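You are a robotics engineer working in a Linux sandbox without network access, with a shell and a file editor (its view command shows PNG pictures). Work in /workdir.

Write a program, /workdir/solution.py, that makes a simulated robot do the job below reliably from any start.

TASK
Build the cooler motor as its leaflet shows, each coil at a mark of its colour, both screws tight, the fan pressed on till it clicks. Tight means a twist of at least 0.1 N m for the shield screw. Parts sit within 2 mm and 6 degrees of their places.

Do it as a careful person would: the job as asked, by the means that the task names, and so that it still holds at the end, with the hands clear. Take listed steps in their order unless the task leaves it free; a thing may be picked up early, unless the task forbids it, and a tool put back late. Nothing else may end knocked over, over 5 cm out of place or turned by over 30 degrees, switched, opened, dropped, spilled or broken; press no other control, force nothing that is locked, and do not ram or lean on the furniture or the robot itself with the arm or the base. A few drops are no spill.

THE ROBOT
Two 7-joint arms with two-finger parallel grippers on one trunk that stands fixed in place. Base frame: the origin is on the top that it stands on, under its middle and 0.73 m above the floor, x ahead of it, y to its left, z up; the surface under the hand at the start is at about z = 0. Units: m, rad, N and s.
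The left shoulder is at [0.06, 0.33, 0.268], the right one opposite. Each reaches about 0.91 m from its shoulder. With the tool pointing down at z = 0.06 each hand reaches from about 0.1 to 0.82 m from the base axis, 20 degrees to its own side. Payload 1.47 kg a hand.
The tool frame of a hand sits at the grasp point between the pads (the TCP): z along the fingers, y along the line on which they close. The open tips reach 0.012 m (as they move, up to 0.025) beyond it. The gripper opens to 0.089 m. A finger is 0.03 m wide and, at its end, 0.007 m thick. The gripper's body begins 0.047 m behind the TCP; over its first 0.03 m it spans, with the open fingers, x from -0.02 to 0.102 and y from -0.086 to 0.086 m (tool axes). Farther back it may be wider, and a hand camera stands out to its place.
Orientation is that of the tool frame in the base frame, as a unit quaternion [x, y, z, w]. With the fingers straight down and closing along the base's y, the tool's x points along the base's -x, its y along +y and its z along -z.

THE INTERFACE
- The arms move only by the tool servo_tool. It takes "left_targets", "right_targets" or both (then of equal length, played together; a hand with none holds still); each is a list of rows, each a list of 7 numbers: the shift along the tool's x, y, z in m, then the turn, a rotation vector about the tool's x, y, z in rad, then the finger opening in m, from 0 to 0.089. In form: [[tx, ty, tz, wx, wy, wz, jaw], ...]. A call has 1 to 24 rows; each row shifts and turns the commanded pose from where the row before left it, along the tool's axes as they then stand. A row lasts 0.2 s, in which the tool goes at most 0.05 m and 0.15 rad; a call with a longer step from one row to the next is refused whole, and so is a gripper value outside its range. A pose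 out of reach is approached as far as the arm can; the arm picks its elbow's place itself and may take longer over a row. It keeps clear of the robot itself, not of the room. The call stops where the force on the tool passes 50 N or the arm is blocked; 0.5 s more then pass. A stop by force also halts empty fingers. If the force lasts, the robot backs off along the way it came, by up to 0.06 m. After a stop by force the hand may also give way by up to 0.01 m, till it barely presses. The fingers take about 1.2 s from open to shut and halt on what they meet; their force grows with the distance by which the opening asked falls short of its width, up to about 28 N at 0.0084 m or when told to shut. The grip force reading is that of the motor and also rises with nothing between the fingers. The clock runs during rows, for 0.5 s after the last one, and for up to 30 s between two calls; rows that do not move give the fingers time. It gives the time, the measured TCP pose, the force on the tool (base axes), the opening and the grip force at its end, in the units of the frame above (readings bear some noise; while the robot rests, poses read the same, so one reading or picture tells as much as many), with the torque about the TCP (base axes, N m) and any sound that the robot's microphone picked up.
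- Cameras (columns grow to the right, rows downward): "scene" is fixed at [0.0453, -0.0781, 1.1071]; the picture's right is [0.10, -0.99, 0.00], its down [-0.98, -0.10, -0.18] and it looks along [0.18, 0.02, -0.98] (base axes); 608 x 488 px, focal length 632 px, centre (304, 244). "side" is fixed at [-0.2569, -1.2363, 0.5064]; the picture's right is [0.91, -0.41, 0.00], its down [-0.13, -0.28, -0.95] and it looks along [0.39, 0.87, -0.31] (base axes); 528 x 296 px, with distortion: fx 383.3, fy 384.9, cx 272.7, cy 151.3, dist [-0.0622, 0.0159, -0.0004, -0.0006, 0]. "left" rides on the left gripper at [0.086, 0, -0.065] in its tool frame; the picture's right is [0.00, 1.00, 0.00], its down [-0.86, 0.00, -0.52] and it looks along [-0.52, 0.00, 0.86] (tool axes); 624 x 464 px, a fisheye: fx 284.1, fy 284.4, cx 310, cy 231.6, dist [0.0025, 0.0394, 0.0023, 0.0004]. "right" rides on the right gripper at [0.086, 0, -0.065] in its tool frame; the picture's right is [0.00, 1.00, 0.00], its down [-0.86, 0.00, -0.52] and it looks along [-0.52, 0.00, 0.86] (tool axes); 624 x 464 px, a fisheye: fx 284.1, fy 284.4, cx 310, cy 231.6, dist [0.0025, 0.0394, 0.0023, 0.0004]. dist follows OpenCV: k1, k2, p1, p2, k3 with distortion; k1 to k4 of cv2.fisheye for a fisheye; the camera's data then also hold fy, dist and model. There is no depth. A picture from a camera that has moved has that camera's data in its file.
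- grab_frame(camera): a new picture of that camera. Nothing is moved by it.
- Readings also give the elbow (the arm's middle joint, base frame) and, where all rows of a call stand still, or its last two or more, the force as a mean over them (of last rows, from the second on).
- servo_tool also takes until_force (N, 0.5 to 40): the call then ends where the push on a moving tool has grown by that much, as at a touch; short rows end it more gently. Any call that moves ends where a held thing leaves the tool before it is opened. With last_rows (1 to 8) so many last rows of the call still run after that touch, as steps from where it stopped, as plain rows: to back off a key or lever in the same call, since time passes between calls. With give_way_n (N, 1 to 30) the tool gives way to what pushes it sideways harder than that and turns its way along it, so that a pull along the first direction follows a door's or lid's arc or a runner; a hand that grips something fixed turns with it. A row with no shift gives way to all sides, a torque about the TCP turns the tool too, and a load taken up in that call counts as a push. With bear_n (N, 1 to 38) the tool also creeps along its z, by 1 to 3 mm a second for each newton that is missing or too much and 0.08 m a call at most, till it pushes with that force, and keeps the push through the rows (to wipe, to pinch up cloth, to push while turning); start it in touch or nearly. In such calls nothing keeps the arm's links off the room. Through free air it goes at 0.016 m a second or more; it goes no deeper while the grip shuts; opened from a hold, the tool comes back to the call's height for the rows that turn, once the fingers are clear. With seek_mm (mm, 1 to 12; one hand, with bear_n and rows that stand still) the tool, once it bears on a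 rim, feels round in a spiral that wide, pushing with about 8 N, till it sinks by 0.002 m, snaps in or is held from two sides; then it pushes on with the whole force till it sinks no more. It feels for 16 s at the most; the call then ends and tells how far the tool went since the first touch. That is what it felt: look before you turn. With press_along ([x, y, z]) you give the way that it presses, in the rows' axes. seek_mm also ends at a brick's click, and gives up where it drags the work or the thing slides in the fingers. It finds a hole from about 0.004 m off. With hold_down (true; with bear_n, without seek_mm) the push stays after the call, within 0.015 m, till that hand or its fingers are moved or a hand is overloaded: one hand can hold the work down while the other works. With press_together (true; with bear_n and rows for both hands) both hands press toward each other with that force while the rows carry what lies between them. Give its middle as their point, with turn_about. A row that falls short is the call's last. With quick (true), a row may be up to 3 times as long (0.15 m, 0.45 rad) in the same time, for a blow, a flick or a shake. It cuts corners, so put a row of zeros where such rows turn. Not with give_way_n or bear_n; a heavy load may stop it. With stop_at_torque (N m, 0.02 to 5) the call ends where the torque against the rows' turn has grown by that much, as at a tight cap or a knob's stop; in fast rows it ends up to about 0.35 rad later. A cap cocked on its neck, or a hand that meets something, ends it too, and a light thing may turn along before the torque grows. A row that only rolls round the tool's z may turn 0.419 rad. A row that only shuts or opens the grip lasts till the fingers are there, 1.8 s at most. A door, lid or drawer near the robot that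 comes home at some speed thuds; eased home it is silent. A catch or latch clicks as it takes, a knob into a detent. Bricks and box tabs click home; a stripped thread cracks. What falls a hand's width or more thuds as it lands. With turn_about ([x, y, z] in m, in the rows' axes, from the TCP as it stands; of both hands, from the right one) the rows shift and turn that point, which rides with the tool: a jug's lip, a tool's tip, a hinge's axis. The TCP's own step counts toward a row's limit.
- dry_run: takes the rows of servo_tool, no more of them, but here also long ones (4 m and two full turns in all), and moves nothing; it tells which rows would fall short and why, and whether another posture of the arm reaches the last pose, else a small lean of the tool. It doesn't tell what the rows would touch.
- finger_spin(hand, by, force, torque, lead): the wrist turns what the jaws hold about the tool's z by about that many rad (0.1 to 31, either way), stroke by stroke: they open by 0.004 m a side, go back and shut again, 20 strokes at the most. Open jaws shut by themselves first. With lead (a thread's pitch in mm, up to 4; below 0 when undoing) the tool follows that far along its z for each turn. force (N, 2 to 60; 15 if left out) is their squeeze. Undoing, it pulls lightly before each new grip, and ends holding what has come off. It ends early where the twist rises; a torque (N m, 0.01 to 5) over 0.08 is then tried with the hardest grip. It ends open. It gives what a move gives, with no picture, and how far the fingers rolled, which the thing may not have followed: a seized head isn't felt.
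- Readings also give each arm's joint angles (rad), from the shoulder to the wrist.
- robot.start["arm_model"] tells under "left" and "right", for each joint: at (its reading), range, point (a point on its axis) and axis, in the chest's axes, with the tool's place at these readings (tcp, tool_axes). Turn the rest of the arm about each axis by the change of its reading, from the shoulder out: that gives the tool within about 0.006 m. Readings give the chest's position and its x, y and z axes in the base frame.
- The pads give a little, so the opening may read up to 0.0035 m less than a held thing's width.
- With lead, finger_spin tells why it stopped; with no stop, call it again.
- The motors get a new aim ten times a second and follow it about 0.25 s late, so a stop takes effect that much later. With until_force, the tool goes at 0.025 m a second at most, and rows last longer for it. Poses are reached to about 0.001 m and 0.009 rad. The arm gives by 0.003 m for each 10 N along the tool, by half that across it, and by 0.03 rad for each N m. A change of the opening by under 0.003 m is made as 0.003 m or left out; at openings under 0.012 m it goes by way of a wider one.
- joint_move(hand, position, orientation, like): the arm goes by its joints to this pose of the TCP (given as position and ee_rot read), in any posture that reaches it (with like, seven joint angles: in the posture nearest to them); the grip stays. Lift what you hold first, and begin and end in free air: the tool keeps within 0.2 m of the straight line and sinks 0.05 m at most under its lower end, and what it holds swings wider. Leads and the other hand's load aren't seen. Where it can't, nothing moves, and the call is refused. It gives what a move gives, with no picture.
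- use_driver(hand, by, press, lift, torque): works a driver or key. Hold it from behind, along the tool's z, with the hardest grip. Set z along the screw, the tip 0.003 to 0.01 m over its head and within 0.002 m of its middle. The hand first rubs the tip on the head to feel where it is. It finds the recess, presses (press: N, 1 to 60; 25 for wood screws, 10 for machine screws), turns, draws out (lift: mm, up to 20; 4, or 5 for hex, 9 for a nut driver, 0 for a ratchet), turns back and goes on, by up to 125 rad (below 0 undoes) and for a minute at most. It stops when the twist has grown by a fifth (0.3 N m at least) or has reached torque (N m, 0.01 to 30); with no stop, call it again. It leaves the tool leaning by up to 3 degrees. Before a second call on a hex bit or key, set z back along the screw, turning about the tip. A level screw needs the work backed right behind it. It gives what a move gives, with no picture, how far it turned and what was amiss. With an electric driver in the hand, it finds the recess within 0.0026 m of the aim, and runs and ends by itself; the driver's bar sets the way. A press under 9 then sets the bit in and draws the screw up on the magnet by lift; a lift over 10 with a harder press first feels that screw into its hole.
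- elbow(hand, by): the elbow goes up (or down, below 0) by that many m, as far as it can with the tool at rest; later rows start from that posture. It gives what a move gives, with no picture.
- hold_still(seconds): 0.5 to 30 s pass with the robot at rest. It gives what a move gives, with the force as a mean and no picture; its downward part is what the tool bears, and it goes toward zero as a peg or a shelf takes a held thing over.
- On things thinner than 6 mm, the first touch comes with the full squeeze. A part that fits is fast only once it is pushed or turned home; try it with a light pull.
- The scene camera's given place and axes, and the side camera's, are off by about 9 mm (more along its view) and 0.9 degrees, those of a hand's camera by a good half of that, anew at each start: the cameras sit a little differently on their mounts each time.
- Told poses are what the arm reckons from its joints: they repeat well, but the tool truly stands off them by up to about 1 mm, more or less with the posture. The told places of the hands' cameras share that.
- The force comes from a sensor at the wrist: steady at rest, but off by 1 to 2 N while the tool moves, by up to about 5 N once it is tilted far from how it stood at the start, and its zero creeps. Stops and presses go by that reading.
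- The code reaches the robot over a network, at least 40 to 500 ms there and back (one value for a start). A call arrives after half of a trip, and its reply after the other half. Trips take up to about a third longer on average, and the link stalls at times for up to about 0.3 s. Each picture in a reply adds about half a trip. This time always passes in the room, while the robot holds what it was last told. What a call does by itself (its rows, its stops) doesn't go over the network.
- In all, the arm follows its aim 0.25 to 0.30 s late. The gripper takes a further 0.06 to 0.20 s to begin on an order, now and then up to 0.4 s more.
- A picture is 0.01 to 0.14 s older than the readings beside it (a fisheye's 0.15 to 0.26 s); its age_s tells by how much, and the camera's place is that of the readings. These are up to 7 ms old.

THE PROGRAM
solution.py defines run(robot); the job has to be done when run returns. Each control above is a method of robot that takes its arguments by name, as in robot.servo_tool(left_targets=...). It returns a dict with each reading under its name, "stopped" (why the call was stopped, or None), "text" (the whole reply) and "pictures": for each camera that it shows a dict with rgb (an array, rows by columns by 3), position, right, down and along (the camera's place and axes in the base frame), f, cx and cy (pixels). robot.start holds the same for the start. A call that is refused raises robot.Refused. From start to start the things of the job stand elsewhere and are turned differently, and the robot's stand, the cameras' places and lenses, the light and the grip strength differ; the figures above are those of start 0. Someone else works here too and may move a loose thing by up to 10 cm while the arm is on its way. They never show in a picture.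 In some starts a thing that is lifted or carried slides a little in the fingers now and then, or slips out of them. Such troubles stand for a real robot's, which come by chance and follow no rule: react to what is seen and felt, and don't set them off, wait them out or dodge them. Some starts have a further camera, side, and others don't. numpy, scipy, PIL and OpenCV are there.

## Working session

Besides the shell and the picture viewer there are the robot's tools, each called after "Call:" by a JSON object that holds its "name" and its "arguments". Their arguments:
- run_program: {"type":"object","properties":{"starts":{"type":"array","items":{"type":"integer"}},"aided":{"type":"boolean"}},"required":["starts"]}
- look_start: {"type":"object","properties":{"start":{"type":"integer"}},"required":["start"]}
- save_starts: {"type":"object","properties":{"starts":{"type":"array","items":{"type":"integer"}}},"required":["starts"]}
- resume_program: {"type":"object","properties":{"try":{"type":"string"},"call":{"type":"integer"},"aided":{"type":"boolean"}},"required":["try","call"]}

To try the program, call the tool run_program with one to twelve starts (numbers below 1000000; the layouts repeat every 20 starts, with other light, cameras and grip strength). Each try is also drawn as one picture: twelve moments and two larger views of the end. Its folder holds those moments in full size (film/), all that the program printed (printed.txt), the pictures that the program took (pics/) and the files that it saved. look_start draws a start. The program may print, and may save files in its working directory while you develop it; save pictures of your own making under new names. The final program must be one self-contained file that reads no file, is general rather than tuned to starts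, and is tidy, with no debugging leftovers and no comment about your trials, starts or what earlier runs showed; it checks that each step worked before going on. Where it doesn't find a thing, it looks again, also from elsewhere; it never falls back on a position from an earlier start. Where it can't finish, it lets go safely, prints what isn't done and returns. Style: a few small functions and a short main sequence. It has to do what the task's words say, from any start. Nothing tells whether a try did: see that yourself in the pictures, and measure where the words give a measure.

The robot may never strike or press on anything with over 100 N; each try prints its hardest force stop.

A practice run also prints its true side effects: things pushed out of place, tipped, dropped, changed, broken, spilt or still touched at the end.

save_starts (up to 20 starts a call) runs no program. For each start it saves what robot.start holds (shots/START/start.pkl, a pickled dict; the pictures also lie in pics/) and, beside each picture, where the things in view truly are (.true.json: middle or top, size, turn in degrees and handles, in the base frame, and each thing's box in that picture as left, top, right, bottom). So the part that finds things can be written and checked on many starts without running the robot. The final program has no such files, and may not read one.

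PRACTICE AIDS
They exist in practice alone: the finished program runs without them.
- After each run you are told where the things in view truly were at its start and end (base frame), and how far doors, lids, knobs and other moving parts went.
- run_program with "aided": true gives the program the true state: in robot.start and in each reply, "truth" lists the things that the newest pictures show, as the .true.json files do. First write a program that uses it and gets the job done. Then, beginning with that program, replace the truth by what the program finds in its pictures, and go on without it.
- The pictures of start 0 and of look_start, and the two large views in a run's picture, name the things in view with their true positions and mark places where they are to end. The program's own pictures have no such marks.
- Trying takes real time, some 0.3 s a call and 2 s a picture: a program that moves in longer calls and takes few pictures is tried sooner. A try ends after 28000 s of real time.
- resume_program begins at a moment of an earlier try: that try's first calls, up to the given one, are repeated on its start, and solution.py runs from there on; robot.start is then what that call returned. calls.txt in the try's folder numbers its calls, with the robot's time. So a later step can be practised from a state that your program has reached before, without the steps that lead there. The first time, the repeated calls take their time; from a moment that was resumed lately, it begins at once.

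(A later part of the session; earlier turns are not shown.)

```bash
cd /workdir; cat src/a_geometry.py src/b_things.py
```

```text
"""Builds the cooler motor of the leaflet with two arms and their hand cameras."""
from contextlib import suppress
from dataclasses import dataclass
from functools import lru_cache
from itertools import islice, product

import cv2
import numpy as np
from scipy.optimize import least_squares
from scipy.spatial import ConvexHull
from scipy.spatial.transform import Rotation

MM, DOWN = 0.001, np.array([0, 0, -1.0])


# ---------------------------------------------------------------- poses (4 x 4) and solids

def pose(axes=np.eye(3), place=(0, 0, 0)):
    matrix = np.eye(4)
    matrix[:3, :3], matrix[:3, 3] = axes, place
    return matrix


def shift(x=0.0, y=0.0, z=0.0):
    return pose(place=(x, y, z))


def turn(axis, degrees):
    return pose(Rotation.from_euler(axis, degrees, degrees=True).as_matrix())


def inverse(at):
    return pose(at[:3, :3].T, -at[:3, :3].T @ at[:3, 3])


def carried(at, points):
    return np.asarray(points) @ at[:3, :3].T + at[:3, 3]


def nudged(at, step):
    """The pose moved by step[:3] and turned about its own origin by step[3:], in base axes."""
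    return pose(Rotation.from_rotvec(step[3:]).as_matrix() @ at[:3, :3], at[:3, 3] + step[:3])


def step_between(start, end):
    return np.r_[end[:3, 3] - start[:3, 3], Rotation.from_matrix(end[:3, :3] @ start[:3, :3].T).as_rotvec()]


def length(vector):
    return float(np.linalg.norm(vector))


def unit(vector):
    return vector / np.linalg.norm(vector, axis=-1, keepdims=True)


def heading(vector):
    return float(np.degrees(np.arctan2(vector[1], vector[0])))


def apart(first, second):
    """The level distance between two poses."""
    return length(first[:2, 3] - second[:2, 3])


class Solid:
    """A convex body of one colour, from its corners in mm."""

    def __init__(self, corners, colour, smooth=False):
        self.corners, self.colour, self.smooth = np.array(corners, float) * MM, colour, smooth
        planes = np.unique(ConvexHull(self.corners).equations.round(6), axis=0).astype(np.float32)
        self.normals, self.offsets = planes[:, :3], planes[:, 3]
        self.centre = self.corners.mean(0)
        self.radius = np.linalg.norm(self.corners - self.centre, axis=1).max()
        axis = np.abs(self.normals).argmax(1)
        self.sides = 2 * axis + (self.normals[np.arange(len(axis)), axis] > 0)
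        if smooth:
            self.sides[axis < 2] = 0

    def placed(self, at):
        return Solid(carried(at, self.corners) / MM, self.colour, self.smooth)


def rod(colour, z, radius, top_radius=None, x=0.0, y=0.0):
    """An upright cylinder or cone."""
    count = 16 if radius < 10 else 24 if radius < 30 else 48
    angles = np.arange(count) * 2 * np.pi / count
    return Solid([(x + r * np.cos(a), y + r * np.sin(a), height) for a in angles
                  for r, height in zip((radius, top_radius or radius), z)], colour, smooth=True)


def slab(colour, x, y, z, far_y=None):
    """A box, whose width may change along x."""
    return Solid([(a, b, c) for a, ys in zip(x, (y, far_y or y)) for b in ys for c in z], colour)


def prism(colour, outline, z):
    return Solid([(x, y, height) for x, y in outline for height in z], colour)


def tube(start, end, radius):
    """A cylinder round the line between two points in m, reaching a little past both."""
    axes = Rotation.align_vectors([end - start], [(0, 0, 1)])[0].as_matrix()
    return rod("any", (-0.6 * radius, length(end - start) / MM + 0.6 * radius), radius).placed(pose(axes, start))


def both(half):
    return -half, half


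def cast(solids, at, eye, rays):
    """For each unit ray: the distance to the first face met, and that face's number (-1 for none)."""
    eye, rays = carried(inverse(at), eye), (rays @ at[:3, :3]).astype(np.float32)
    depth, face = np.full(len(rays), np.inf, np.float32), np.full(len(rays), -1)
    for solid, number in zip(solids, np.cumsum([0] + [len(solid.sides) for solid in solids])):
        towards = (solid.centre - eye).astype(np.float32)
        near = np.flatnonzero(towards @ towards - (rays @ towards) ** 2 < solid.radius ** 2)
        slope = solid.normals @ rays[near].T
        reach = -(solid.offsets + solid.normals @ eye.astype(np.float32))[:, None] / (slope + 1e-12)
        entering = np.where(slope < 0, reach, -np.inf)
        first = entering.max(0)
        hit = (first > 0) & (first < np.where(slope > 0, reach, np.inf).min(0)) & (first < depth[near])
        depth[near[hit]] = first[hit]
        face[near[hit]] = number + entering[:, hit].argmax(0)
    return depth, face


def clearance(solids, at, points, enough=0.03):
    """How far the points keep off the solids, up to `enough`; below 0 where one is inside."""
    points, least = carried(inverse(at), points), enough
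    for solid in solids:
        near = points[np.linalg.norm(points - solid.centre, axis=1) < solid.radius + least]
        if len(near):
            least = min(least, float((near @ solid.normals.T + solid.offsets).max(1).min()))
    return least


def skin(solids, spacing):
    """Points all over the solids' surfaces."""
    points = []
    for solid in solids:
        for a, b, c in solid.corners[ConvexHull(solid.corners).simplices]:
            count = int(max(length(b - a), length(c - a), length(c - b)) / spacing) + 2
            u, v = np.mgrid[:count, :count].reshape(2, -1, 1) / (count - 1)
            points.append((a + u * (b - a) + v * (c - a))[(u + v)[:, 0] < 1.001])
    points = np.concatenate(points)
    return points[np.unique((points / spacing * 1.5).round(), axis=0, return_index=True)[1]]


def finger_reach(gap):
    """How far the fingertips stand beyond the TCP at this opening."""
    return float(np.interp(gap, [0.026, 0.036, 0.05, 0.07, 0.089], [0.025, 0.0244, 0.0226, 0.0186, 0.0124]))


@lru_cache(maxsize=None)
def gripper(gap_mm):
    """The gripper in its tool frame: two tips, two fingers, two links, body, box, wrist, camera."""
    half, tip = gap_mm / 2, finger_reach(gap_mm * MM) / MM
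    sides = (1, -1)
    return ([slab("tool", both(15), (s * half, s * (half + 7)), (tip - 11, tip)) for s in sides]
            + [slab("tool", both(15), (s * half, s * (half + 12.5)), (tip - 47, tip - 11)) for s in sides]
            + [Solid([(x, s * y, z) for x in both(13) for y, z in (
                (half + 2, tip - 40), (half + 22, tip - 33), (50 + 0.38 * gap_mm, -42),
                (50 + 0.38 * gap_mm, -68), (8, -68))], "tool") for s in sides]
            + [Solid([(s * x, y, z) for s in sides for y in both(52)
                      for x, z in ((22, -47), (35, -62), (35, -155))], "tool"),
               slab("tool", (-52, -30), both(18), (-112, -75)),
               rod("tool", (-250, -155), 46),
               slab("tool", (30, 108), both(18), (-110, -47))])


@lru_cache(maxsize=None)
def gripper_skin(gap_mm):
    solids = gripper(gap_mm)
    return np.concatenate([skin(solids[:4], 0.004), skin(solids[4:], 0.012)])


# ---------------------------------------------------------------- the things of the job (sizes in mm)

@dataclass(eq=False)
class Kind:
    """A shape about its own middle, the ways it can rest (a tilt, and turns to try), the turns that leave it
    looking the same, its telltale colour and the size of the spot that has it, and how many of it there are."""
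    name: str
    solids: list
    stances: list = ()
    twins: list = (np.eye(4),)
    key: str = "any"
    spot: float = 8
    count: int = 1

    def __post_init__(self):
        self.corners = np.concatenate([solid.corners for solid in self.solids])
        self.radius = np.linalg.norm(self.corners, axis=1).max()
        self.skins = [skin([solid], 0.03) if solid.radius > 0.06 else solid.corners for solid in self.solids]
        self.normals = np.concatenate([solid.normals for solid in self.solids])
        faces = [(solid.colour, side) for solid in self.solids for side in solid.sides]
        self.colours = np.array([colour for colour, _ in faces] + ["none"])
        self.regions = np.array([faces.index(face) for face in faces] + [-1])

    def foot(self, at):
        return carried(at, self.corners)[:, 2].min()

    def resting(self, at, floor=0.0):
        """The pose, lowered or raised till the shape stands on a floor of that height."""
        return shift(z=floor - self.foot(at)) @ at

    def poses(self, place, floor=0.0, stance=0):
        tilt, angles = self.stances[stance]
        return [self.resting(shift(*place) @ turn("z", angle) @ tilt, floor) for angle in angles]

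    def stance_of(self, at):
        return int(np.argmax([max((at @ twin)[2, :3] @ tilt[2, :3] for twin in self.twins) for tilt, _ in self.stances]))

    def nearest_twin(self, at, wanted):
        return max((at @ twin for twin in self.twins), key=lambda twin: (twin * wanted)[:3, :3].sum())


def ring(colour, radius, half, bore, bore_colour="hole"):
    return [rod(colour, both(half), radius), rod(bore_colour, both(half + 0.02), bore)]


def coil(tape):
    return [slab("iron", (-12.7, -9.6), both(7.5), both(12)),
            slab("white", (-9.5, -8.1), both(9.7), both(17.5)),
            slab("copper", (-8.1, 7.3), both(9.4), both(18.8), both(12.4)),
            slab(tape, (-5.6, 4.9), both(10.5), both(20), both(12.9)),
            slab("iron", (7.3, 13.3), both(2.9), both(12), both(5.1))]


def around(solid, angles):
    return [solid.placed(turn("z", angle)) for angle in angles]


def turns(step, span=360):
    return range(0, span, step)


def twins(step, flips=(0,)):
    return [turn("z", angle) @ turn("x", flip) for angle in turns(step) for flip in flips]


UPRIGHT, LYING = np.eye(4), turn("y", 90)
RING_STANCES, RING_TWINS = [(UPRIGHT, [0]), (LYING, turns(20, 180))], twins(15, (0, 180))
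COIL_STANCES = [(UPRIGHT, turns(15)), (turn("x", 90) @ turn("z", -12.9), turns(15)), (turn("y", -90), turns(15, 180))]
MARK_RADIUS, MARK_HEIGHT, LUG_RADIUS, COIL_RADIUS, PEG_HEIGHT = 0.0527, 0.0422, 0.066, 0.035, 0.014

WASHER = Kind("washer", ring("blue", 13, 1, 7.7, "any"), RING_STANCES[:1], RING_TWINS, "blue")
BEARING = Kind("bearing", [rod("steel", both(4), 13), rod("seal", both(4.01), 11), rod("steel", both(4.02), 6.8),
                           rod("hole", both(4.03), 5.2)], RING_STANCES, RING_TWINS, "seal", 7, 2)
RED_COIL = Kind("red coil", coil("red"), COIL_STANCES, twins(360, (0, 180)), "red", 8, 4)
YELLOW_COIL = Kind("yellow coil", coil("yellow"), COIL_STANCES, twins(360, (0, 180)), "yellow", 8, 4)
ROTOR = Kind("rotor", [rod("grey", (-34.2, -5.2), 22), rod("steel", (-42.2, 26.8), 5), rod("steel", (26.8, 42.2), 4)],
             [(UPRIGHT, [0]), (turn("y", 28), turns(20)), (LYING, turns(15))], twins(15), "grey", 12)
SPACER = Kind("spacer", ring("brass", 8, 4.5, 5.2, "any"), RING_STANCES, RING_TWINS, "brass", 5)
SHIELD = Kind("shield", [rod("teal", (-13, 0), 56), rod("teal", (0, 5), 56, 19), rod("teal", (5, 13), 19),
                         rod("hole", (13, 13.02), 6)]
              + [solid for y in both(66) for solid in (rod("teal", (-13, -5), 7.5, y=y),
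                                                       rod("any", (-5, -4.98), 3.4, y=y))]
              + [slab("teal", both(5), both(66), (-13, -5.05))], [(UPRIGHT, turns(6, 180))], twins(180), "teal", 30)
SCREW = Kind("screw", [rod("screw", (8, 12), 5.5), rod("screw", (-12, 8), 3)],
             [(turn("y", 81), turns(20)), (turn("y", 180), [0])], twins(15), "screw", 5, 2)
SLINGER = Kind("slinger", ring("black", 13, 3, 4, "any"), RING_STANCES, RING_TWINS, "black")
FAN = Kind("fan", [rod("cream", both(10), 12), rod("any", both(10.02), 4.2)]
           + around(prism("cream", [(x, s * y) for x, y in ((11, 4.5), (33, 12), (42, 6.5)) for s in (1, -1)], (-6, -3)),
                    turns(60)),
           [(UPRIGHT, turns(10, 60))], twins(60), "cream", 20)
DRIVER = Kind("driver", [rod("red", (-102, -96), 10, 14.5), rod("red", (-96, -85), 14.5, 16), rod("black", (-85, -50), 16),
                         rod("black", (-50, -23), 16, 12.5), rod("red", (-23, 0), 12.5), rod("any", (0, 99), 3),
                         rod("any", (99, 102), 3, 0.8)],
              [(turn("y", 93.7), turns(6))], twins(90), "black", 12)
HOUSING = Kind("housing", [rod("teal", (-21, -16), 55)] + [rod("teal", both(21), 7.5, y=y) for y in both(66)]
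               + around(slab("teal", (13.6, 50), both(5.7), (-16, -11), both(20.8)), turns(45))
               + [solid for s in (1, -1) for solid in around(prism("stator", [
                   (43.5, s * 3.9), (43.5, s * 18), (50.8, s * 21), (53.1, s * 14.4), (54.5, s * 7.7)], (-11, 21)), turns(45))]
               + around(slab("stator", (49, 54.8), both(7.7), (-11, 21)), turns(45))
               + around(slab("red", (50.3, 54.8), both(6.1), (21, 21.2)), turns(90))
               + around(slab("yellow", (50.3, 54.8), both(6.1), (21, 21.2)), (45, 135, 225, 315)),
               [(UPRIGHT, turns(6, 180))], twins(180), "teal", 25)
BLOCK = Kind("block", [slab("brown", both(25), both(75), both(7.5)), slab("any", both(11), both(97), (-7.5, -3))],
             [(UPRIGHT, turns(6, 180))], twins(180), "brown", 25)
RAIL = Kind("rail", [slab("laden", both(17.5), both(85), both(4)), slab("tab", both(11), both(107), (-4, 0.5)),
                     slab("laden", both(9), both(71), (4, 10))], [(UPRIGHT, turns(6, 180))], twins(180), "brown", 25)
LEAFLET = Kind("leaflet", [Solid([(x, y, z) for y in both(210) for x, z in ((-97, -132), (97, -132), (58, 133))],
                                 "card"), slab("any", both(105), both(215), (-132, -131))], [(UPRIGHT, range(-40, 41, 4))], key="card", spot=80)
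BIT = Kind("driver's bit", [rod("any", (57, 99), 3), rod("any", (99, 102), 3, 1.2)])
POST = Kind("post", [rod("any", (0, 45), 52), slab("any", (-40, 62), both(30), (45, 125)), rod("any", (125, 600), 22)])
COLUMN = Kind("arm's column", [rod("any", (0, 12), 65), rod("any", (12, 300), 50),
                               rod("any", (0, 40), 35, x=-75)])


@dataclass(eq=False)
class Thing:
    kind: Kind
    at: np.ndarray
    score: float = 0.0
    fitted: bool = False  # a part of the motor by now
    tried: tuple = ()  # tool poses from which it was reached for

    @property
    def place(self):
        return self.at[:3, 3]

    @property
    def top(self):
        return carried(self.at, self.kind.corners)[:, 2].max()
```

```bash
cd /workdir; cat src/c_vision.py
```

```text
# ---------------------------------------------------------------- seeing

class View:
    """A picture of a hand's fisheye camera; `offset` is how the camera truly sits on its mount,
    `links` are the solids of the arms that may be in the way."""

    def __init__(self, picture, tool, gap, offset, links=()):
        self.picture, self.tool, self.offset = picture, tool, offset
        self.told = told_pose(picture)
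        self.rgb = picture["rgb"]
        self.focal, self.middle = np.array([picture["f"], picture["fy"]]), np.array([picture["cx"], picture["cy"]])
        rows, columns = self.rgb.shape[:2]
        rays = self.rays(np.dstack(np.meshgrid(np.arange(columns), np.arange(rows)))[::2, ::2]).reshape(-1, 3)
        free = cast(gripper(round(gap / MM))[:-1], tool, self.eye, rays)[1] < 0
        free &= cast(links, np.eye(4), self.eye, rays)[1] < 0
        free &= rays @ self.camera[:3, 2] > np.cos(LENS_ANGLE)
        small = self.rgb[::2, ::2]
        self.free = cv2.resize(cv2.erode(free.reshape(small.shape[:2]).astype(np.uint8), np.ones((5, 5))),
                               (columns, rows), interpolation=cv2.INTER_NEAREST)
        self.wood = wood_colour(small.reshape(-1, 3)[free & (rays[:, 2] < -0.4)])

    @lru_cache(maxsize=128)
    def _votes(self, colour):
        return np.int16(1000 * votes(tints(self.rgb, self.wood), colour) * self.free)

    def votes(self, colour, pixels):
        return picked(self._votes(colour), pixels) / np.float32(1000)

    @property
    def camera(self):
        return self.told @ nudged(np.eye(4), self.offset)

    @property
    def eye(self):
        return self.camera[:3, 3]

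    def _bent(self, angle):
        return angle * np.polyval([*self.picture["dist"][::-1], 1], angle ** 2)

    def project(self, points):
        local = carried(inverse(self.camera), points)
        side = np.hypot(local[..., 0], local[..., 1]) + 1e-12
        scale = self._bent(np.arctan2(side, local[..., 2])) / side
        return self.middle + self.focal * local[..., :2] * scale[..., None]

    def rays(self, pixels):
        flat = (pixels - self.middle) / self.focal
        side, angles = np.linalg.norm(flat, axis=-1, keepdims=True) + 1e-12, np.linspace(0, 1.6, 400)
        angle = np.interp(side, self._bent(angles), angles)
        return np.concatenate([flat / side * np.sin(angle), np.cos(angle)], -1) @ self.camera[:3, :3].T

    def pixels(self, points):
        """Where rows of points appear, in the form that `picked` takes."""
        return self.project(points).astype(np.float32)

    def unexplained(self, things):
        """The free part of the picture that none of these things covers."""
        free = self.free.copy()
        for thing in things:
            if unit(thing.place - self.eye) @ self.camera[:3, 2] > 0.3 - 3 * thing.kind.radius:
                for points in thing.kind.skins:
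                    hull = cv2.convexHull(self.project(carried(thing.at, points)).round().astype(np.int32))
                    cv2.polylines(cv2.fillConvexPoly(free, hull, 0), [hull], True, 0, 4)
        return free

    def shows(self, points):
        """Whether the gripper and the picture's rim leave these points visible."""
        return picked(self.free, self.pixels(np.atleast_2d(points)[None]))[0] > 0


def picked(image, pixels):
    return cv2.remap(image, pixels, None, cv2.INTER_LINEAR)


LENS_ANGLE = 1.08


def told_pose(picture):
    axes = np.array([picture["right"], picture["down"], picture["along"]]).T
    return pose(Rotation.from_matrix(axes).as_matrix(), picture["position"])


def tints(rgb, wood):
    """Colours as compared with the bench's wood: redness, blueness and brightness, all as logarithms."""
    red, green, blue = cv2.split(np.log(rgb / np.float32(wood) + 0.06))
    return np.array([red - green, blue - green, (red + green + blue) / 3])


TINTS = {  # the mean of the three, and their spread
    "wood": (0.01, 0.0, -0.15, 0.035, 0.035, 0.45), "red": (0.9, 0.12, -0.55, 0.3, 0.12, 0.45),
    "yellow": (0.0, -0.75, 0.0, 0.12, 0.25, 0.4), "copper": (0.35, -0.25, -0.7, 0.3, 0.35, 0.55),
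    "white": (-0.05, 0.14, 0.2, 0.08, 0.09, 0.35), "iron": (-0.04, 0.16, -0.7, 0.07, 0.09, 0.35),
    "black": (-0.08, 0.18, -1.0, 0.06, 0.08, 0.3), "hole": (0.0, 0.0, -1.4, 0.3, 0.3, 0.5),
    "blue": (-0.1, 0.45, -1.0, 0.12, 0.09, 0.6), "seal": (0.45, 0.21, -0.3, 0.25, 0.07, 0.4),
    "steel": (-0.06, 0.23, 0.2, 0.1, 0.07, 0.45), "grey": (-0.13, 0.22, 0.0, 0.04, 0.06, 0.35),
    "brass": (0.06, -0.2, -0.3, 0.09, 0.18, 0.6), "teal": (-0.54, 0.15, -0.4, 0.13, 0.06, 0.45),
    "screw": (-0.06, 0.14, -0.6, 0.06, 0.08, 0.5), "cream": (-0.12, 0.17, 0.45, 0.04, 0.05, 0.22),
    "brown": (0.3, -0.16, -0.55, 0.06, 0.07, 0.3), "stator": (-0.14, 0.24, -0.3, 0.06, 0.05, 0.35),
    "tab": (-0.03, 0.14, -0.7, 0.08, 0.08, 0.6), "card": (-0.14, 0.21, 0.5, 0.05, 0.06, 0.22)}
STRONG = ("red", "yellow", "teal", "brown", "laden", "brass")  # these keep their hue on upright faces; the others mirror the bench


def votes(tint, colour):
    """From -1 to 1: how much more these tints look like that colour than like the bench or anything else."""
    def likelihood(name):
        mean, spread = np.float32(TINTS[name]).reshape(2, 3, 1, 1)
        return -0.5 * (((tint - mean) / spread) ** 2).sum(0) - np.log(spread).sum()
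    if colour == "laden":  # the rail, with or without its rings
        return np.max([votes(tint, name) for name in ("brown", "seal", "blue", "steel")], axis=0)
    rival = np.maximum(likelihood("wood"), likelihood("brown") if colour == "brass" else -np.inf)
    vote = np.tanh((likelihood(colour) - np.logaddexp(rival, 0.0)) / 3)
    return cv2.morphologyEx(vote, cv2.MORPH_CLOSE, np.ones((21, 21))) if colour == "card" else vote  # over its drawings


def wood_colour(colours):
    """The bench's colour, from pixels of which many show it."""
    red, green, blue = colours.T
    wood = (red > 0.95 * green) & (red < 1.7 * green) & (blue < 0.9 * red) & (blue > 0.45 * green) & (green > 45)
    return np.median(colours[wood] if wood.sum() > 200 else colours, axis=0) + 1e-3


class Patch:
    """A square part of a view, as a pinhole camera would see it that looks straight at a point."""

    def __init__(self, view, centre, radius, size):
        self.eye, self.size = view.eye, size
        along = unit(centre - self.eye)
        right = unit(np.cross(along, view.camera[:3, :3] @ (0.4, 0.9, 0)))
        self.axes = np.array([right, np.cross(along, right), along])
        self.focal = size / 2 * length(centre - self.eye) / radius
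        self.rays = self.ray(np.dstack(np.meshgrid(np.arange(size), np.arange(size))))
        pixels = view.pixels(self.eye + self.rays)
        self.rgb, self.free = picked(np.float32(view.rgb), pixels), picked(view.free, pixels) > 0
        self.wood = view.wood
        self.blur = max(0.6, 0.9 * self.focal / view.focal[0])

    def ray(self, pixels):
        flat = (np.asarray(pixels) - (self.size - 1) / 2) / self.focal
        return unit(flat @ self.axes[:2] + self.axes[2])

    def draw(self, solids, at):
        depth, face = cast(solids, at, self.eye, self.rays.reshape(-1, 3))
        return depth.reshape(self.free.shape), face.reshape(self.free.shape)

    def nearest(self, things):
        """The distance, pixel by pixel, to the nearest of these things."""
        depths = [self.draw(thing.kind.solids, thing.at)[0] for thing in things]
        return np.min([np.full(self.free.shape, np.inf)] + depths, axis=0)


def blurred(image, sigma):
    return cv2.GaussianBlur(image.astype(np.float32), (0, 0), sigma)


def outline_terms(patch, kind, at, hidden, softness):
    """Least-squares terms that pull the borders of the drawn faces onto those of the picture, and how much
    of the picture's detail these borders explain."""
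    depth, face = patch.draw(kind.solids, at)
    face, depth = kind.regions[face], np.minimum(depth, 9)
    free = patch.free & ~(hidden < np.where(face < 0, length(at[:3, 3] - patch.eye), depth))
    image = np.sqrt(np.maximum(patch.rgb, 0) / patch.wood)
    sigma = np.hypot(patch.blur, softness)
    drawn, slopes = np.zeros_like(image), np.zeros((2, *image.shape), np.float32)
    for number in np.unique(face):
        soft = blurred(face == number, sigma)
        weight = ((face == number) * free * blurred(face == number, patch.blur) ** 6)[..., None]
        local = blurred(np.dstack([image * weight, weight]), 3 * patch.blur + softness)
        mean = (image * weight).sum((0, 1)) / (weight.sum() + 1e-9)
        colour = (local[..., :3] + 1e-4 * mean) / (local[..., 3:] + 1e-4)
        drawn += soft[..., None] * colour
        slopes += np.array(np.gradient(soft))[::-1, ..., None] * colour
    error = (blurred(image, softness) if softness else image) - drawn
    width = np.ones((2 * int(2 * sigma) + 1,) * 2, np.uint8)
    depth = cv2.erode(depth, width)
    used = (depth < 9) & (cv2.erode(free.astype(np.uint8), width) > 0) & (np.abs(slopes).sum((0, 3)) > 0.005)
    seen = patch.rays[used] * depth[used, None]
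    local = seen @ patch.axes.T
    flow = patch.focal / local[:, 2, None, None] * (patch.axes[:2] - (local[:, :2] / local[:, 2:])[..., None] * patch.axes[2])
    flow = np.concatenate([flow, np.cross((seen + patch.eye - at[:3, 3])[:, None], flow)], -1)
    jacobian = -np.einsum("dnc,ndk->nck", slopes[:, used], flow)
    left, whole = (0.003 + (rest[used] ** 2).sum(1) for rest in (error, image - blurred(image, 3 * sigma)))
    weight = 1 / left / (4 * sigma ** 2)
    return (np.einsum("n,nck,ncl->kl", weight, jacobian, jacobian),
            np.einsum("n,nck,nc->k", weight, jacobian, error[used]), np.log(whole / left).sum() / sigma ** 2)


def refine(kind, at, views, freedom, hiding=(), axes=np.eye(3)):
    """The pose at which the shape best fits the views, and how much of their detail it explains. `freedom` is the
    expected error along and about `axes` (mm, degrees); `hiding` are things that may stand in the way."""
    spread = np.kron(np.eye(2), axes) * np.r_[np.array(freedom[:3]) * MM, np.radians(freedom[3:])]
    size = int(np.clip(2 * kind.radius / 0.0005, 80, 220))
    patches = [Patch(view, at[:3, 3], 1.1 * kind.radius + 0.005, size) for view in views]
    hidden, total = [patch.nearest(hiding) for patch in patches], np.zeros(6)
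    for softness in (2.5, 2.5, 1.5, 1.5, 0.7, 0, 0, 0):
        terms = [outline_terms(patch, kind, nudged(at, spread @ total), depth, softness)
                 for patch, depth in zip(patches, hidden)]
        normal, pull, explained = (sum(column) for column in zip(*terms))
        total += 1.3 * np.linalg.solve(spread.T @ normal @ spread + np.eye(6), spread.T @ pull - total)
    return nudged(at, spread @ total), explained


class Judge:
    """Scores poses of a shape near one place by the colours that a view has there: the shape's own colours on
    it, and round it the bare bench, or at least not more of the shape's colour."""

    def __init__(self, kind, view, place, hiding):
        self.kind, self.view = kind, view
        self.patch = Patch(view, place, 1.25 * kind.radius + 0.005, 80 if kind in (RAIL, DRIVER) else 44)
        self.hidden = self.patch.nearest(hiding)

    def tally(self, at, shifts):
        """For each shift of the pose: the votes on the shape, their number, those round it, and their number."""
        kind, view, patch = self.kind, self.view, self.patch
        depth, face = patch.draw(kind.solids, at)
        upward = np.r_[kind.normals @ at[2, :3] > 0.35, False]
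        colours = np.where(upward | np.isin(kind.colours, STRONG), kind.colours, "any")[face]
        depth = np.minimum(depth, 9)
        blur = 2 * int(min(1.5 * patch.blur, 3)) + 1
        rim = cv2.erode(depth, np.ones((blur, blur))) == 9
        depth = np.where(face < 0, cv2.erode(depth, np.ones((blur + 4, blur + 4))), depth)
        colours[face < 0] = "any"
        colours[rim] = np.where(np.isinf(self.hidden) & (kind is not LEAFLET), "wood", "rim")[rim]
        asked = (depth < 9) & (depth < self.hidden + 0.001) & (colours != "any")
        sums = np.zeros((4, len(shifts)))
        if asked.any():
            points = patch.eye + patch.rays[asked] * depth[asked, None]
            still, along_x, along_y = view.pixels(points + np.array([[[0, 0, 0]], [[MM, 0, 0]], [[0, MM, 0]]]))
            pixels = still + np.tensordot(np.float32(shifts[:, :2] / MM), [along_x - still, along_y - still], 1)
            for colour in set(colours[asked]):
                these, row = np.ascontiguousarray(pixels[:, colours[asked] == colour]), 2 * (colour in ("wood", "rim"))
                sums[row + 1] += picked(view.free, these).sum(1)
                if colour != "rim":
                    sums[row] += view.votes(colour, these).sum(1) * (0.4 if row else 1)
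                if row:
                    sums[row] -= 0.6 * np.maximum(view.votes(kind.key, these), 0).sum(1)
        return sums


def level_shifts(reach, count):
    return np.array([(x, y, 0) for x in np.linspace(-reach, reach, count) for y in np.linspace(-reach, reach, count)])


def likeness(kind, at, views, hiding=()):
    """Up to 1: how well the views agree that the shape is there; 0 if they hardly show it."""
    sums = sum(Judge(kind, view, at[:3, 3], hiding).tally(at, np.zeros((1, 3))) for view in views)[:, 0]
    return float(sums[0] / (sums[1] + 10) + sums[2] / (sums[3] + 10))


def best_poses(kind, poses, views, reach, hiding=()):
    """These poses, each moved level by up to `reach` to where the views vote most for it: the best few."""
    def ranked(candidates, shifts):
        judges = [Judge(kind, view, candidates[0][:3, 3], hiding) for view in views]
        totals = [sum(judge.tally(at, shifts) for judge in judges)[::2].sum(0) for at in candidates]
        return [(total.max(), shift(*shifts[total.argmax()]) @ at) for total, at in zip(totals, candidates)]

    step = min(0.2 * kind.radius, 0.8 * kind.spot * MM)
    rough = sorted(ranked(poses, level_shifts(reach, 2 * int(reach / step) + 3)), key=lambda pair: -pair[0])
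    fine = [ranked([at], level_shifts(step, 7))[0] for _, at in rough[:6]]
    return [at for _, at in sorted(fine, key=lambda pair: -pair[0])]


def hints(kind, views, area, hiding):
    """Places within the area (x from, to; y from, to) that have the kind's telltale colour and bare bench
    nearby, best first."""
    spacing = max(0.002, kind.spot * MM / 5)
    height = 0.5 * kind.poses((0, 0, 0))[0][2, 3] + 0.006
    x, y = np.meshgrid(np.arange(*area[0], spacing), np.arange(*area[1], spacing))
    grid, sums = np.dstack([x, y, np.full(x.shape, height)]), np.zeros((3, *x.shape))
    for view in views:
        rows = np.abs(y[:, 0] - view.eye[1]) < 0.25 + view.eye[2] / 2
        if not rows.any():
            continue
        pixels = view.pixels(grid[rows])
        weight = picked(view.unexplained(hiding), pixels) * (0.09 / ((grid[rows] - view.eye) ** 2).sum(2)) ** 3
        sums[:, rows] += weight * np.array([np.maximum(view.votes(kind.key, pixels), 0), view.votes("wood", pixels) > -0.2,
                                            np.ones(weight.shape)])
    colour, wood = sums[:2] / (sums[2] + 0.02)
    sigma = kind.spot * MM / spacing
    spots = blurred(colour, sigma) - 0.7 * blurred(colour, 2.5 * sigma)
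    peaks = (spots == cv2.dilate(spots, np.ones((5, 5)))) & (spots > 0.04)
    peaks &= blurred(wood, (0.02 + kind.radius / 2) / spacing) > 0.1
    return grid[peaks][np.argsort(-spots[peaks])]


def leaflet_pose(at, views):
    """The leaflet is too large for one picture. This is the pose near `at` at which, in all views together,
    its foot and its sides part the white of the card from the rest."""
    foot = shift(-0.097, 0, -0.132)
    for reach in (0.03, 0.03, 0.012, 0.012, 0.005, 0.0025):
        rims = [[(-out, y, 0) for y in np.linspace(-0.18, 0.18, 13)]
                + [(up, side * (0.21 + out), 0) for up in np.linspace(0.04, 0.2, 6) for side in (1, -1)] for out in both(reach)]
        poses = [at @ foot @ shift(*step) @ turn("z", angle) for step in level_shifts(reach, 5)
                 for angle in np.linspace(-250, 250, 5) * reach]
        inner, outer = np.stack([carried(guess @ turn("y", -59.7), rims) for guess in poses], 1)
        scores = sum(view.votes("card", view.pixels(inner)) - 1.5 * np.maximum(view.votes("card", view.pixels(outer)), 0)
                     for view in views)
        at = poses[scores.sum(1).argmax()] @ inverse(foot)
    return at
```

```bash
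cd /workdir; cat src/d_arm.py src/e_bench.py
```

```text
# ---------------------------------------------------------------- the arms

OPEN, SPARE, LONGEST_STRETCH = 0.089, 0.007, 0.635


class Trouble(Exception):
    """A step did not go as planned and has to be tried anew."""


@dataclass(eq=False)
class Hold:
    tool: np.ndarray  # in the thing's frame
    width: float
    cost: float
    opening: float  # on the way to the thing


def tool_down(place, camera_heading, pitch=0.0):
    """Fingers down, the camera on the side of that heading; pitch swings the fingers toward the camera's side."""
    return shift(*place) @ turn("z", camera_heading) @ turn("x", 180) @ turn("y", pitch)


class Arm:
    """One arm: `tool` is where it stands, `aim` where it was told to, `grasp` the held thing's pose in the tool."""

    def __init__(self, robot, side):
        self.robot, self.side = robot, side
        model, chest = robot.start["arm_model"][side], np.array(robot.start["chest position"])
        self.zero, self.limits = np.array(model["at"]), np.array(model["range"])
        self.axes, self.pivots = unit(np.array(model["axis"])), np.array(model["point"]) + chest
        self.zero_tool = pose(Rotation.from_matrix(np.array(model["tool_axes"]).T).as_matrix(), model["tcp"] + chest)
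        self.base = self.pivots[0] * (1, 1, 0)
        self.offset, self.held, self.grasp, self.parked, self.mounts = np.zeros(6), None, None, False, []
        self.read(robot.start)
        self.aim, self.jaw = self.tool, OPEN

    def read(self, reply):
        self.tool = pose(Rotation.from_quat(reply[f"{self.side}_ee_rot"]).as_matrix(), reply[f"{self.side}_position"])
        self.gap, self.angles = reply[f"{self.side}_finger_gap"], np.array(reply[f"{self.side}_joint angles"])
        if self.held:
            self.held.at = self.tool @ self.grasp
            if self.gap < 0.003 or "left the tool" in (reply["stopped"] or ""):
                lost, self.held, self.aim = self.held, None, self.tool
                lost.score = 0.0
                raise Trouble(f"the {lost.kind.name} slipped out")
        return reply

    def view(self, picture, links):
        """The view for a picture just taken; the camera's told place is steadier than the tool's."""
        self.mounts.append(inverse(self.tool) @ told_pose(picture))
        mount = np.mean(self.mounts, axis=0)
        self.mount = pose(Rotation.from_matrix(mount[:3, :3]).as_matrix(), mount[:3, 3])
        return View(picture, told_pose(picture) @ inverse(self.mount), self.gap, self.offset, links)

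    def outline(self):
        """Points of the gripper and its load, in the tool frame."""
        hand = gripper_skin(round(max(self.gap, self.jaw) / MM))
        return np.r_[hand, carried(self.grasp, self.held.kind.corners)] if self.held else hand

    def links(self, with_hand):
        pivots = self.chain(self.angles[None])[1][0]
        line = [self.base, pivots[1], pivots[3], pivots[4]]
        hand = [tube(pivots[4], self.tool[:3, 3], 110)] if with_hand else []
        return [tube(a, b, radius) for a, b, radius in zip(line, line[1:], (52, 65, 65))] + hand

    def chain(self, angles):
        """For rows of joint angles: the tool poses, a point on each joint's axis, and these axes."""
        at, pivots, axes = np.tile(np.eye(4), (len(angles), 1, 1)), [], []
        for pivot, axis, change in zip(self.pivots, self.axes, (angles - self.zero).T):
            pivots.append(at[:, :3, :3] @ pivot + at[:, :3, 3])
            axes.append(at[:, :3, :3] @ axis)
            joint = np.tile(np.eye(4), (len(angles), 1, 1))
            joint[:, :3, :3] = Rotation.from_rotvec(change[:, None] * axis).as_matrix()
            joint[:, :3, 3] = pivot - joint[:, :3, :3] @ pivot
            at = at @ joint
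        return at @ self.zero_tool, np.stack(pivots, 1), np.stack(axes, 1)

    def postures(self, tools):
        """Joint angles for each tool pose, and how awkward they are (infinite where out of reach)."""
        tools = np.array(tools)
        wrists = tools[:, :3, 3] - 0.25 * tools[:, :3, 2] - self.base
        angles = np.tile([0, 0.2, 0, 1.4, 0, 1.2, 0], (len(tools), 1))
        angles[:, 0] = np.arctan2(wrists[:, 1], wrists[:, 0]) * self.axes[0, 2]
        at, _, axes = self.chain(angles)
        angles[:, 6] = np.arctan2((np.cross(at[:, :3, 0], tools[:, :3, 0]) * axes[:, 6]).sum(1),
                                  (at[:, :3, 0] * tools[:, :3, 0]).sum(1))
        ease, bounded = np.array([1, 1, 0.15, 1, 1, 1, 1]), [1, 3, 5]
        for _ in range(25):
            at, pivots, axes = self.chain(angles)
            turning = Rotation.from_matrix(tools[:, :3, :3] @ at[:, :3, :3].transpose(0, 2, 1)).as_rotvec()
            error = np.c_[tools[:, :3, 3] - at[:, :3, 3], 0.3 * turning]
            rates = np.concatenate([np.cross(axes, at[:, None, :3, 3] - pivots), 0.3 * axes], 2) * ease[:, None]
            step = (rates @ np.linalg.solve(rates.transpose(0, 2, 1) @ rates + 1e-4 * np.eye(6), error[..., None]))[..., 0]
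            angles += ease * step / np.maximum(1, 2 * np.abs(step).max(1, keepdims=True))
            angles[:, bounded] = np.clip(angles[:, bounded], *(self.limits[bounded] + (0.08, -0.08)).T)
        angles = (angles + np.pi) % (2 * np.pi) - np.pi
        spare = np.minimum(angles - self.limits[:, 0], self.limits[:, 1] - angles)
        stretch = np.linalg.norm(pivots[:, 4] - pivots[:, 1], axis=1)
        cost = (np.abs(angles[:, 2]) + 0.3 * np.abs(angles[:, 4]) + 3 * np.maximum(0.4 - spare, 0).sum(1)
                + 30 * np.maximum(stretch - 0.6, 0) + 0.05 * np.abs(angles[:, 6]))
        reached = (np.linalg.norm(error, axis=1) < 0.001) & (spare.min(1) > 0.07) & (stretch < LONGEST_STRETCH)
        return angles, np.where(reached, cost, np.inf)

    def short_of(self, tool):
        return length(step_between(self.tool, tool) * (1, 1, 1, 0.1, 0.1, 0.1))

    def jump(self, tool, angles):
        """Goes there by the joints; False if the robot finds no way."""
        try:
            self.read(self.robot.joint_move(
                hand=self.side, position=tool[:3, 3].tolist(), like=np.clip(angles, *self.limits.T).tolist(),
                orientation=Rotation.from_matrix(tool[:3, :3]).as_quat().tolist()))
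        except self.robot.Refused:
            return False
        arrived = self.short_of(tool) < 0.004
        self.aim, self.parked = tool if arrived else self.tool, False
        return arrived

    def rows(self, rows, **options):
        targets = [[*map(float, row), float(self.jaw)] for row in rows]
        return self.read(self.robot.servo_tool(**{f"{self.side}_targets": targets}, **options))

    def feel(self, tool, force=3, pace=0.0012):
        """Goes there in a straight line at `pace` m a row till it meets that force; gives the way left."""
        whole = step_between(self.aim, tool)
        count = int(max(length(whole[:3]) / pace, length(whole[3:]) / 0.14)) + 1
        way = [nudged(self.aim, whole * index / count) for index in range(count + 1)]
        for first in range(0, count, 24):
            part = way[first:first + 25]
            stopped = self.rows([step_between(np.eye(4), inverse(a) @ b) for a, b in zip(part, part[1:])],
                                **{"until_force": force} if force else {})["stopped"]
            self.aim = part[-1]
            if stopped:
                along = unit(whole[:3] + 1e-9)
                on_line = shift(*along * (along @ (self.tool - self.aim)[:3, 3])) @ self.aim
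                self.aim = on_line if "row's line" in stopped else self.tool
                break
        return self.short_of(tool)

    def slide(self, tool, force=None):
        """Goes there in a straight line that should be free."""
        if self.feel(tool, force, pace=0.025) > 0.004:
            raise Trouble(f"the {self.side} hand was held up")

    def rise(self, height):
        self.feel(shift(z=height) @ self.aim, force=None, pace=0.02)

    def grip(self, opening):
        if opening != self.jaw:
            self.jaw = min(opening, OPEN)
            self.rows([np.zeros(6)])

    def hold(self):
        return Hold(inverse(self.grasp), self.gap, 0, self.gap + SPARE + 0.001)

    def release(self):
        self.held = None
        self.grip(self.hold().opening)

    def bear(self, way, force, **options):
        """Presses along a way in base axes."""
        reply = self.rows([np.zeros(6)] * 8, bear_n=force, press_along=(way @ self.tool[:3, :3]).tolist(), **options)
        self.aim = self.tool
        return reply


# ---------------------------------------------------------------- what is known of the bench

KINDS = (HOUSING, SHIELD, BLOCK, DRIVER, FAN, RED_COIL, YELLOW_COIL, ROTOR, RAIL, BEARING, WASHER, SPACER,
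         SLINGER, SCREW)
SURE = 0.25  # the likeness from which a thing counts as seen
DEBUG = False


def best_views(views, place, radius, count):
    """The views that show most of what lies round a place, from nearest by."""
    def poorness(view):
        shown = view.shows(place + level_shifts(0.6 * radius, 3)).mean()
        return (length(view.eye - place) ** 2 + 4 * radius ** 2) / (view.eye[2] * shown ** 2 + 1e-9)
    return [view for view in sorted(views, key=poorness)[:count] if poorness(view) < 100]


def square(place, reach):
    return [(middle - reach, middle + reach) for middle in place[:2]]


class Bench:
    """The arms and the things seen so far. A thing with a score of 0 has gone from its place."""

    def __init__(self, robot):
        self.robot, self.arms = robot, [Arm(robot, side) for side in ("left", "right")]
        self.stands = [Thing(POST, np.eye(4), 1)] + [Thing(COLUMN, shift(*arm.base), 1) for arm in self.arms]
        self.things, self.mistakes, self.area = [], [], ((-0.02, 0.72), (-0.6, 0.3))
        self.marks = {RED_COIL: [], YELLOW_COIL: []}

    def other(self, arm):
        return self.arms[1 - self.arms.index(arm)]

    def look(self, arm, reply=None):
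        reply = reply or self.robot.grab_frame(camera=arm.side)
        load = [solid.placed(arm.held.at) for solid in arm.held.kind.solids] if arm.held else []
        return arm.view(reply["pictures"][arm.side], load + arm.links(False) + self.other(arm).links(True))

    def of(self, kind):
        return [thing for thing in self.things if thing.kind is kind]

    def near(self, place, reach, but=None):
        return [thing for thing in self.stands + self.things
                if thing is not but and thing.score and length(thing.place[:2] - place[:2]) < thing.kind.radius + reach]

    def room(self, tool, points, but=None):
        """How far these points of the tool keep off all things."""
        points = carried(tool, points)
        return min([0.03] + [clearance(thing.kind.solids, thing.at, points) for thing in self.near(tool[:3, 3], 0.25, but)])

    def floors(self, kind, place):
        """The heights on which a thing of that kind could rest about there."""
        supports = [thing for thing in self.near(place, 0.01) if thing.fitted or thing.kind in (RAIL, BLOCK)]
        if kind.radius > 0.03 or not supports:
            return {0.0, PEG_HEIGHT} if kind in (WASHER, BEARING) and not self.of(RAIL) else {0.0}
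        rays = unit(level_shifts(0.005, 3) - (0, 0, 1))
        depths = [cast(thing.kind.solids, thing.at, place * (1, 1, 0) + (0, 0, 1), rays)[0] for thing in supports]
        return set(np.maximum(1 - np.min(depths, axis=0), 0).round(3).tolist())

    def locate(self, kind, views, place, reach, but=None):
        """The likeliest thing of that kind near a place, if any. Colours tell where it is, edges how it lies."""
        views = best_views(views, place, kind.radius, 3)
        hiding, guesses, found = self.near(place, 0.08, but), [], []
        for floor, stance in product(self.floors(kind, place) if views else (), range(len(kind.stances))):
            poses = best_poses(kind, kind.poses(place, floor, stance), views[:2], reach, hiding)
            unlike = [at for at in poses if length(step_between(poses[0], at)[3:]) > 0.7]
            guesses += [(likeness(kind, at, views[:2], hiding), at) for at in [poses[0], *unlike[:1]]]
        guesses.sort(key=lambda guess: -guess[0])
        for score, at in guesses[:4]:
            if score > max(0.3 * SURE, guesses[0][0] - 0.25):
                tilt = 0.01 if abs(at[2, 2]) > 0.99 else 2
                for _ in range(3 if kind in (DRIVER, RAIL) else 1):
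                    at, explained = refine(kind, at, views[:2], (4, 4, 0.01, tilt, tilt, 10), hiding)
                thing = Thing(kind, at, likeness(kind, at, views, hiding))
                found.append((max(explained, 1) * (thing.score + 0.2), thing))
                if DEBUG: print("      ", kind.name, at[:3, 3].round(3), round(heading(at[:3, 0])), at[2].round(1)[:3], round(score, 2), round(thing.score, 2), round(explained))
        return max(found, key=lambda pair: pair[0], default=(0, None))[1]

    def taken(self, kind, place):
        """Whether a known thing is at that place."""
        return any(clearance(thing.kind.solids, thing.at, place[None]) < 0
                   or (thing.kind.key == kind.key and length(thing.place - place) < 0.8 * kind.radius)
                   for thing in self.near(place, 0.05))

    def merit(self, thing):
        """A find's score, which counts less in an unusual stance, and for a screw right beside other things:
        their edges and shadows look like one."""
        unusual = abs(thing.at[2, 2] - thing.kind.stances[0][0][2, 2]) > 0.5
        crowded = thing.kind is SCREW and self.room(thing.at, SCREW.corners) < 0.003
        return thing.score / (1 + unusual + crowded)

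    def search(self, kinds, views, area, on_top=False):
        """Adds what the views show of the things that are not yet known; with `on_top`, also on other things."""
        for kind in kinds:
            missing = kind.count - len(self.of(kind))
            if not missing:
                continue
            hiding = [thing for thing in self.near(np.zeros(3), np.inf)
                      if not (thing.kind is RAIL and kind in (WASHER, BEARING))
                      and not (on_top and thing.kind in (RAIL, BLOCK, HOUSING, SHIELD))]
            places, found = hints(kind, views, area, hiding), []
            for place in places[:missing + 9]:
                if sum(self.merit(thing) > 2 * SURE for thing in found) < missing:
                    thing = self.locate(kind, views, place, 0.075 if kind is DRIVER else 0.5 * kind.radius)
                    if thing and all(apart(thing.at, other.at) > 0.003 for other in found):
                        thing.score *= 0.6 ** sum(old.kind is kind and apart(old.at, thing.at) < 0.01 for old in self.mistakes)
                        found.append(thing)
            note(kind.name, len(places), [(*t.place[:2].round(3).tolist(), round(t.score, 2)) for t in found])
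            for thing in sorted(found, key=self.merit, reverse=True):
                inside = all(low < value < high for value, (low, high) in zip(thing.place, area))
                if inside and thing.score > SURE and len(self.of(kind)) < kind.count and not self.taken(kind, thing.place):
                    self.things.append(thing)

    def place_leaflet(self, views):
        self.search([LEAFLET], views, ((0.3, 0.85), self.area[1]))
        for leaflet in self.of(LEAFLET):
            leaflet.at = leaflet_pose(leaflet.at, views)

    def track(self, thing, views, freedom):
        """The thing's pose in these views, or None where the newest does not show it about there."""
        kind, hiding = thing.kind, self.near(thing.place, 0.12, thing)
        at = refine(kind, thing.at, views, freedom, hiding)[0]
        voted = best_poses(kind, [at], views[-1:], 0.015, hiding)[0]
        scores = [likeness(kind, guess, views[-1:], hiding) for guess in (at, voted)]
        note("track", kind.name, np.round(scores, 2), (step_between(thing.at, at) * (1e3, 1e3, 1e3, 57, 57, 57)).round(1),
             round(apart(at, voted) * 1e3, 1))
        return at if scores[0] > 0.4 * SURE and (apart(at, voted) < 0.004 or scores[0] > 0.85 * scores[1]) else None

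    def confirm(self, thing, views):
        """Measures a loose thing afresh from near by."""
        found = self.locate(thing.kind, views, thing.place, 0.012, thing)
        hiding = self.near(thing.place, 0.08, thing)
        if not found or found.score < 0.8 * SURE or likeness(thing.kind, found.at, views[-1:], hiding) < 0.4 * SURE:
            self.lose(thing)
            raise Trouble(f"the {thing.kind.name} is not where it was")
        at = thing.kind.nearest_twin(found.at, thing.at)
        step, thing.at, thing.score = step_between(thing.at, at), at, found.score
        note("confirm", thing.kind.name, round(found.score, 2), (step * (1e3, 1e3, 1e3, 57, 57, 57)).round(1))
        if length(step[3:]) > 0.4:
            raise Trouble(f"the {thing.kind.name} lies otherwise than it seemed")

    def lose(self, thing):
        thing.score, thing.fitted = 0.0, False
        self.mistakes.append(Thing(thing.kind, thing.at))

    def part(self, kind):
        return next((thing for thing in self.of(kind) if thing.fitted), None)

    @property
    def lead(self):
        """The part by which the motor is best seen."""
        return self.part(SHIELD) or self.part(HOUSING)

    @property
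    def motor(self):
        """The motor's pose on the bench's top."""
        return shift(z=-self.lead.place[2]) @ self.lead.at

    def track_motor(self, views):
        """Follows the motor, which stands loose."""
        lead = self.lead
        at = self.track(lead, views, (2, 2, 1 if len(views) > 1 else 0.1, 0.01, 0.01, 3))
        moved = at is None
        if moved:
            at = self.whereabouts(lead, views[-1:])
        change = shift(z=lead.place[2] - at[2, 3]) @ at @ inverse(lead.at)
        for thing in self.things:
            if thing.fitted:
                thing.at = change @ thing.at
        if moved:
            raise Trouble("the motor is not where it was")

    def whereabouts(self, lead, views):
        """The pose of the motor's leading part after the motor has been moved."""
        hiding = [thing for thing in self.near(lead.place, 0.25) if not thing.fitted]
        poses = [lead.at @ turn("z", angle) for angle in range(-90, 90, 6)]
        at = best_poses(lead.kind, poses, views, 0.11, hiding)[0]
        at = refine(lead.kind, at, views, (4, 4, 0.1, 0.01, 0.01, 8), hiding)[0]
        return at if likeness(lead.kind, at, views, hiding) > 0.5 * SURE else lead.at


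def note(*words):
    print("   ", *words)
```

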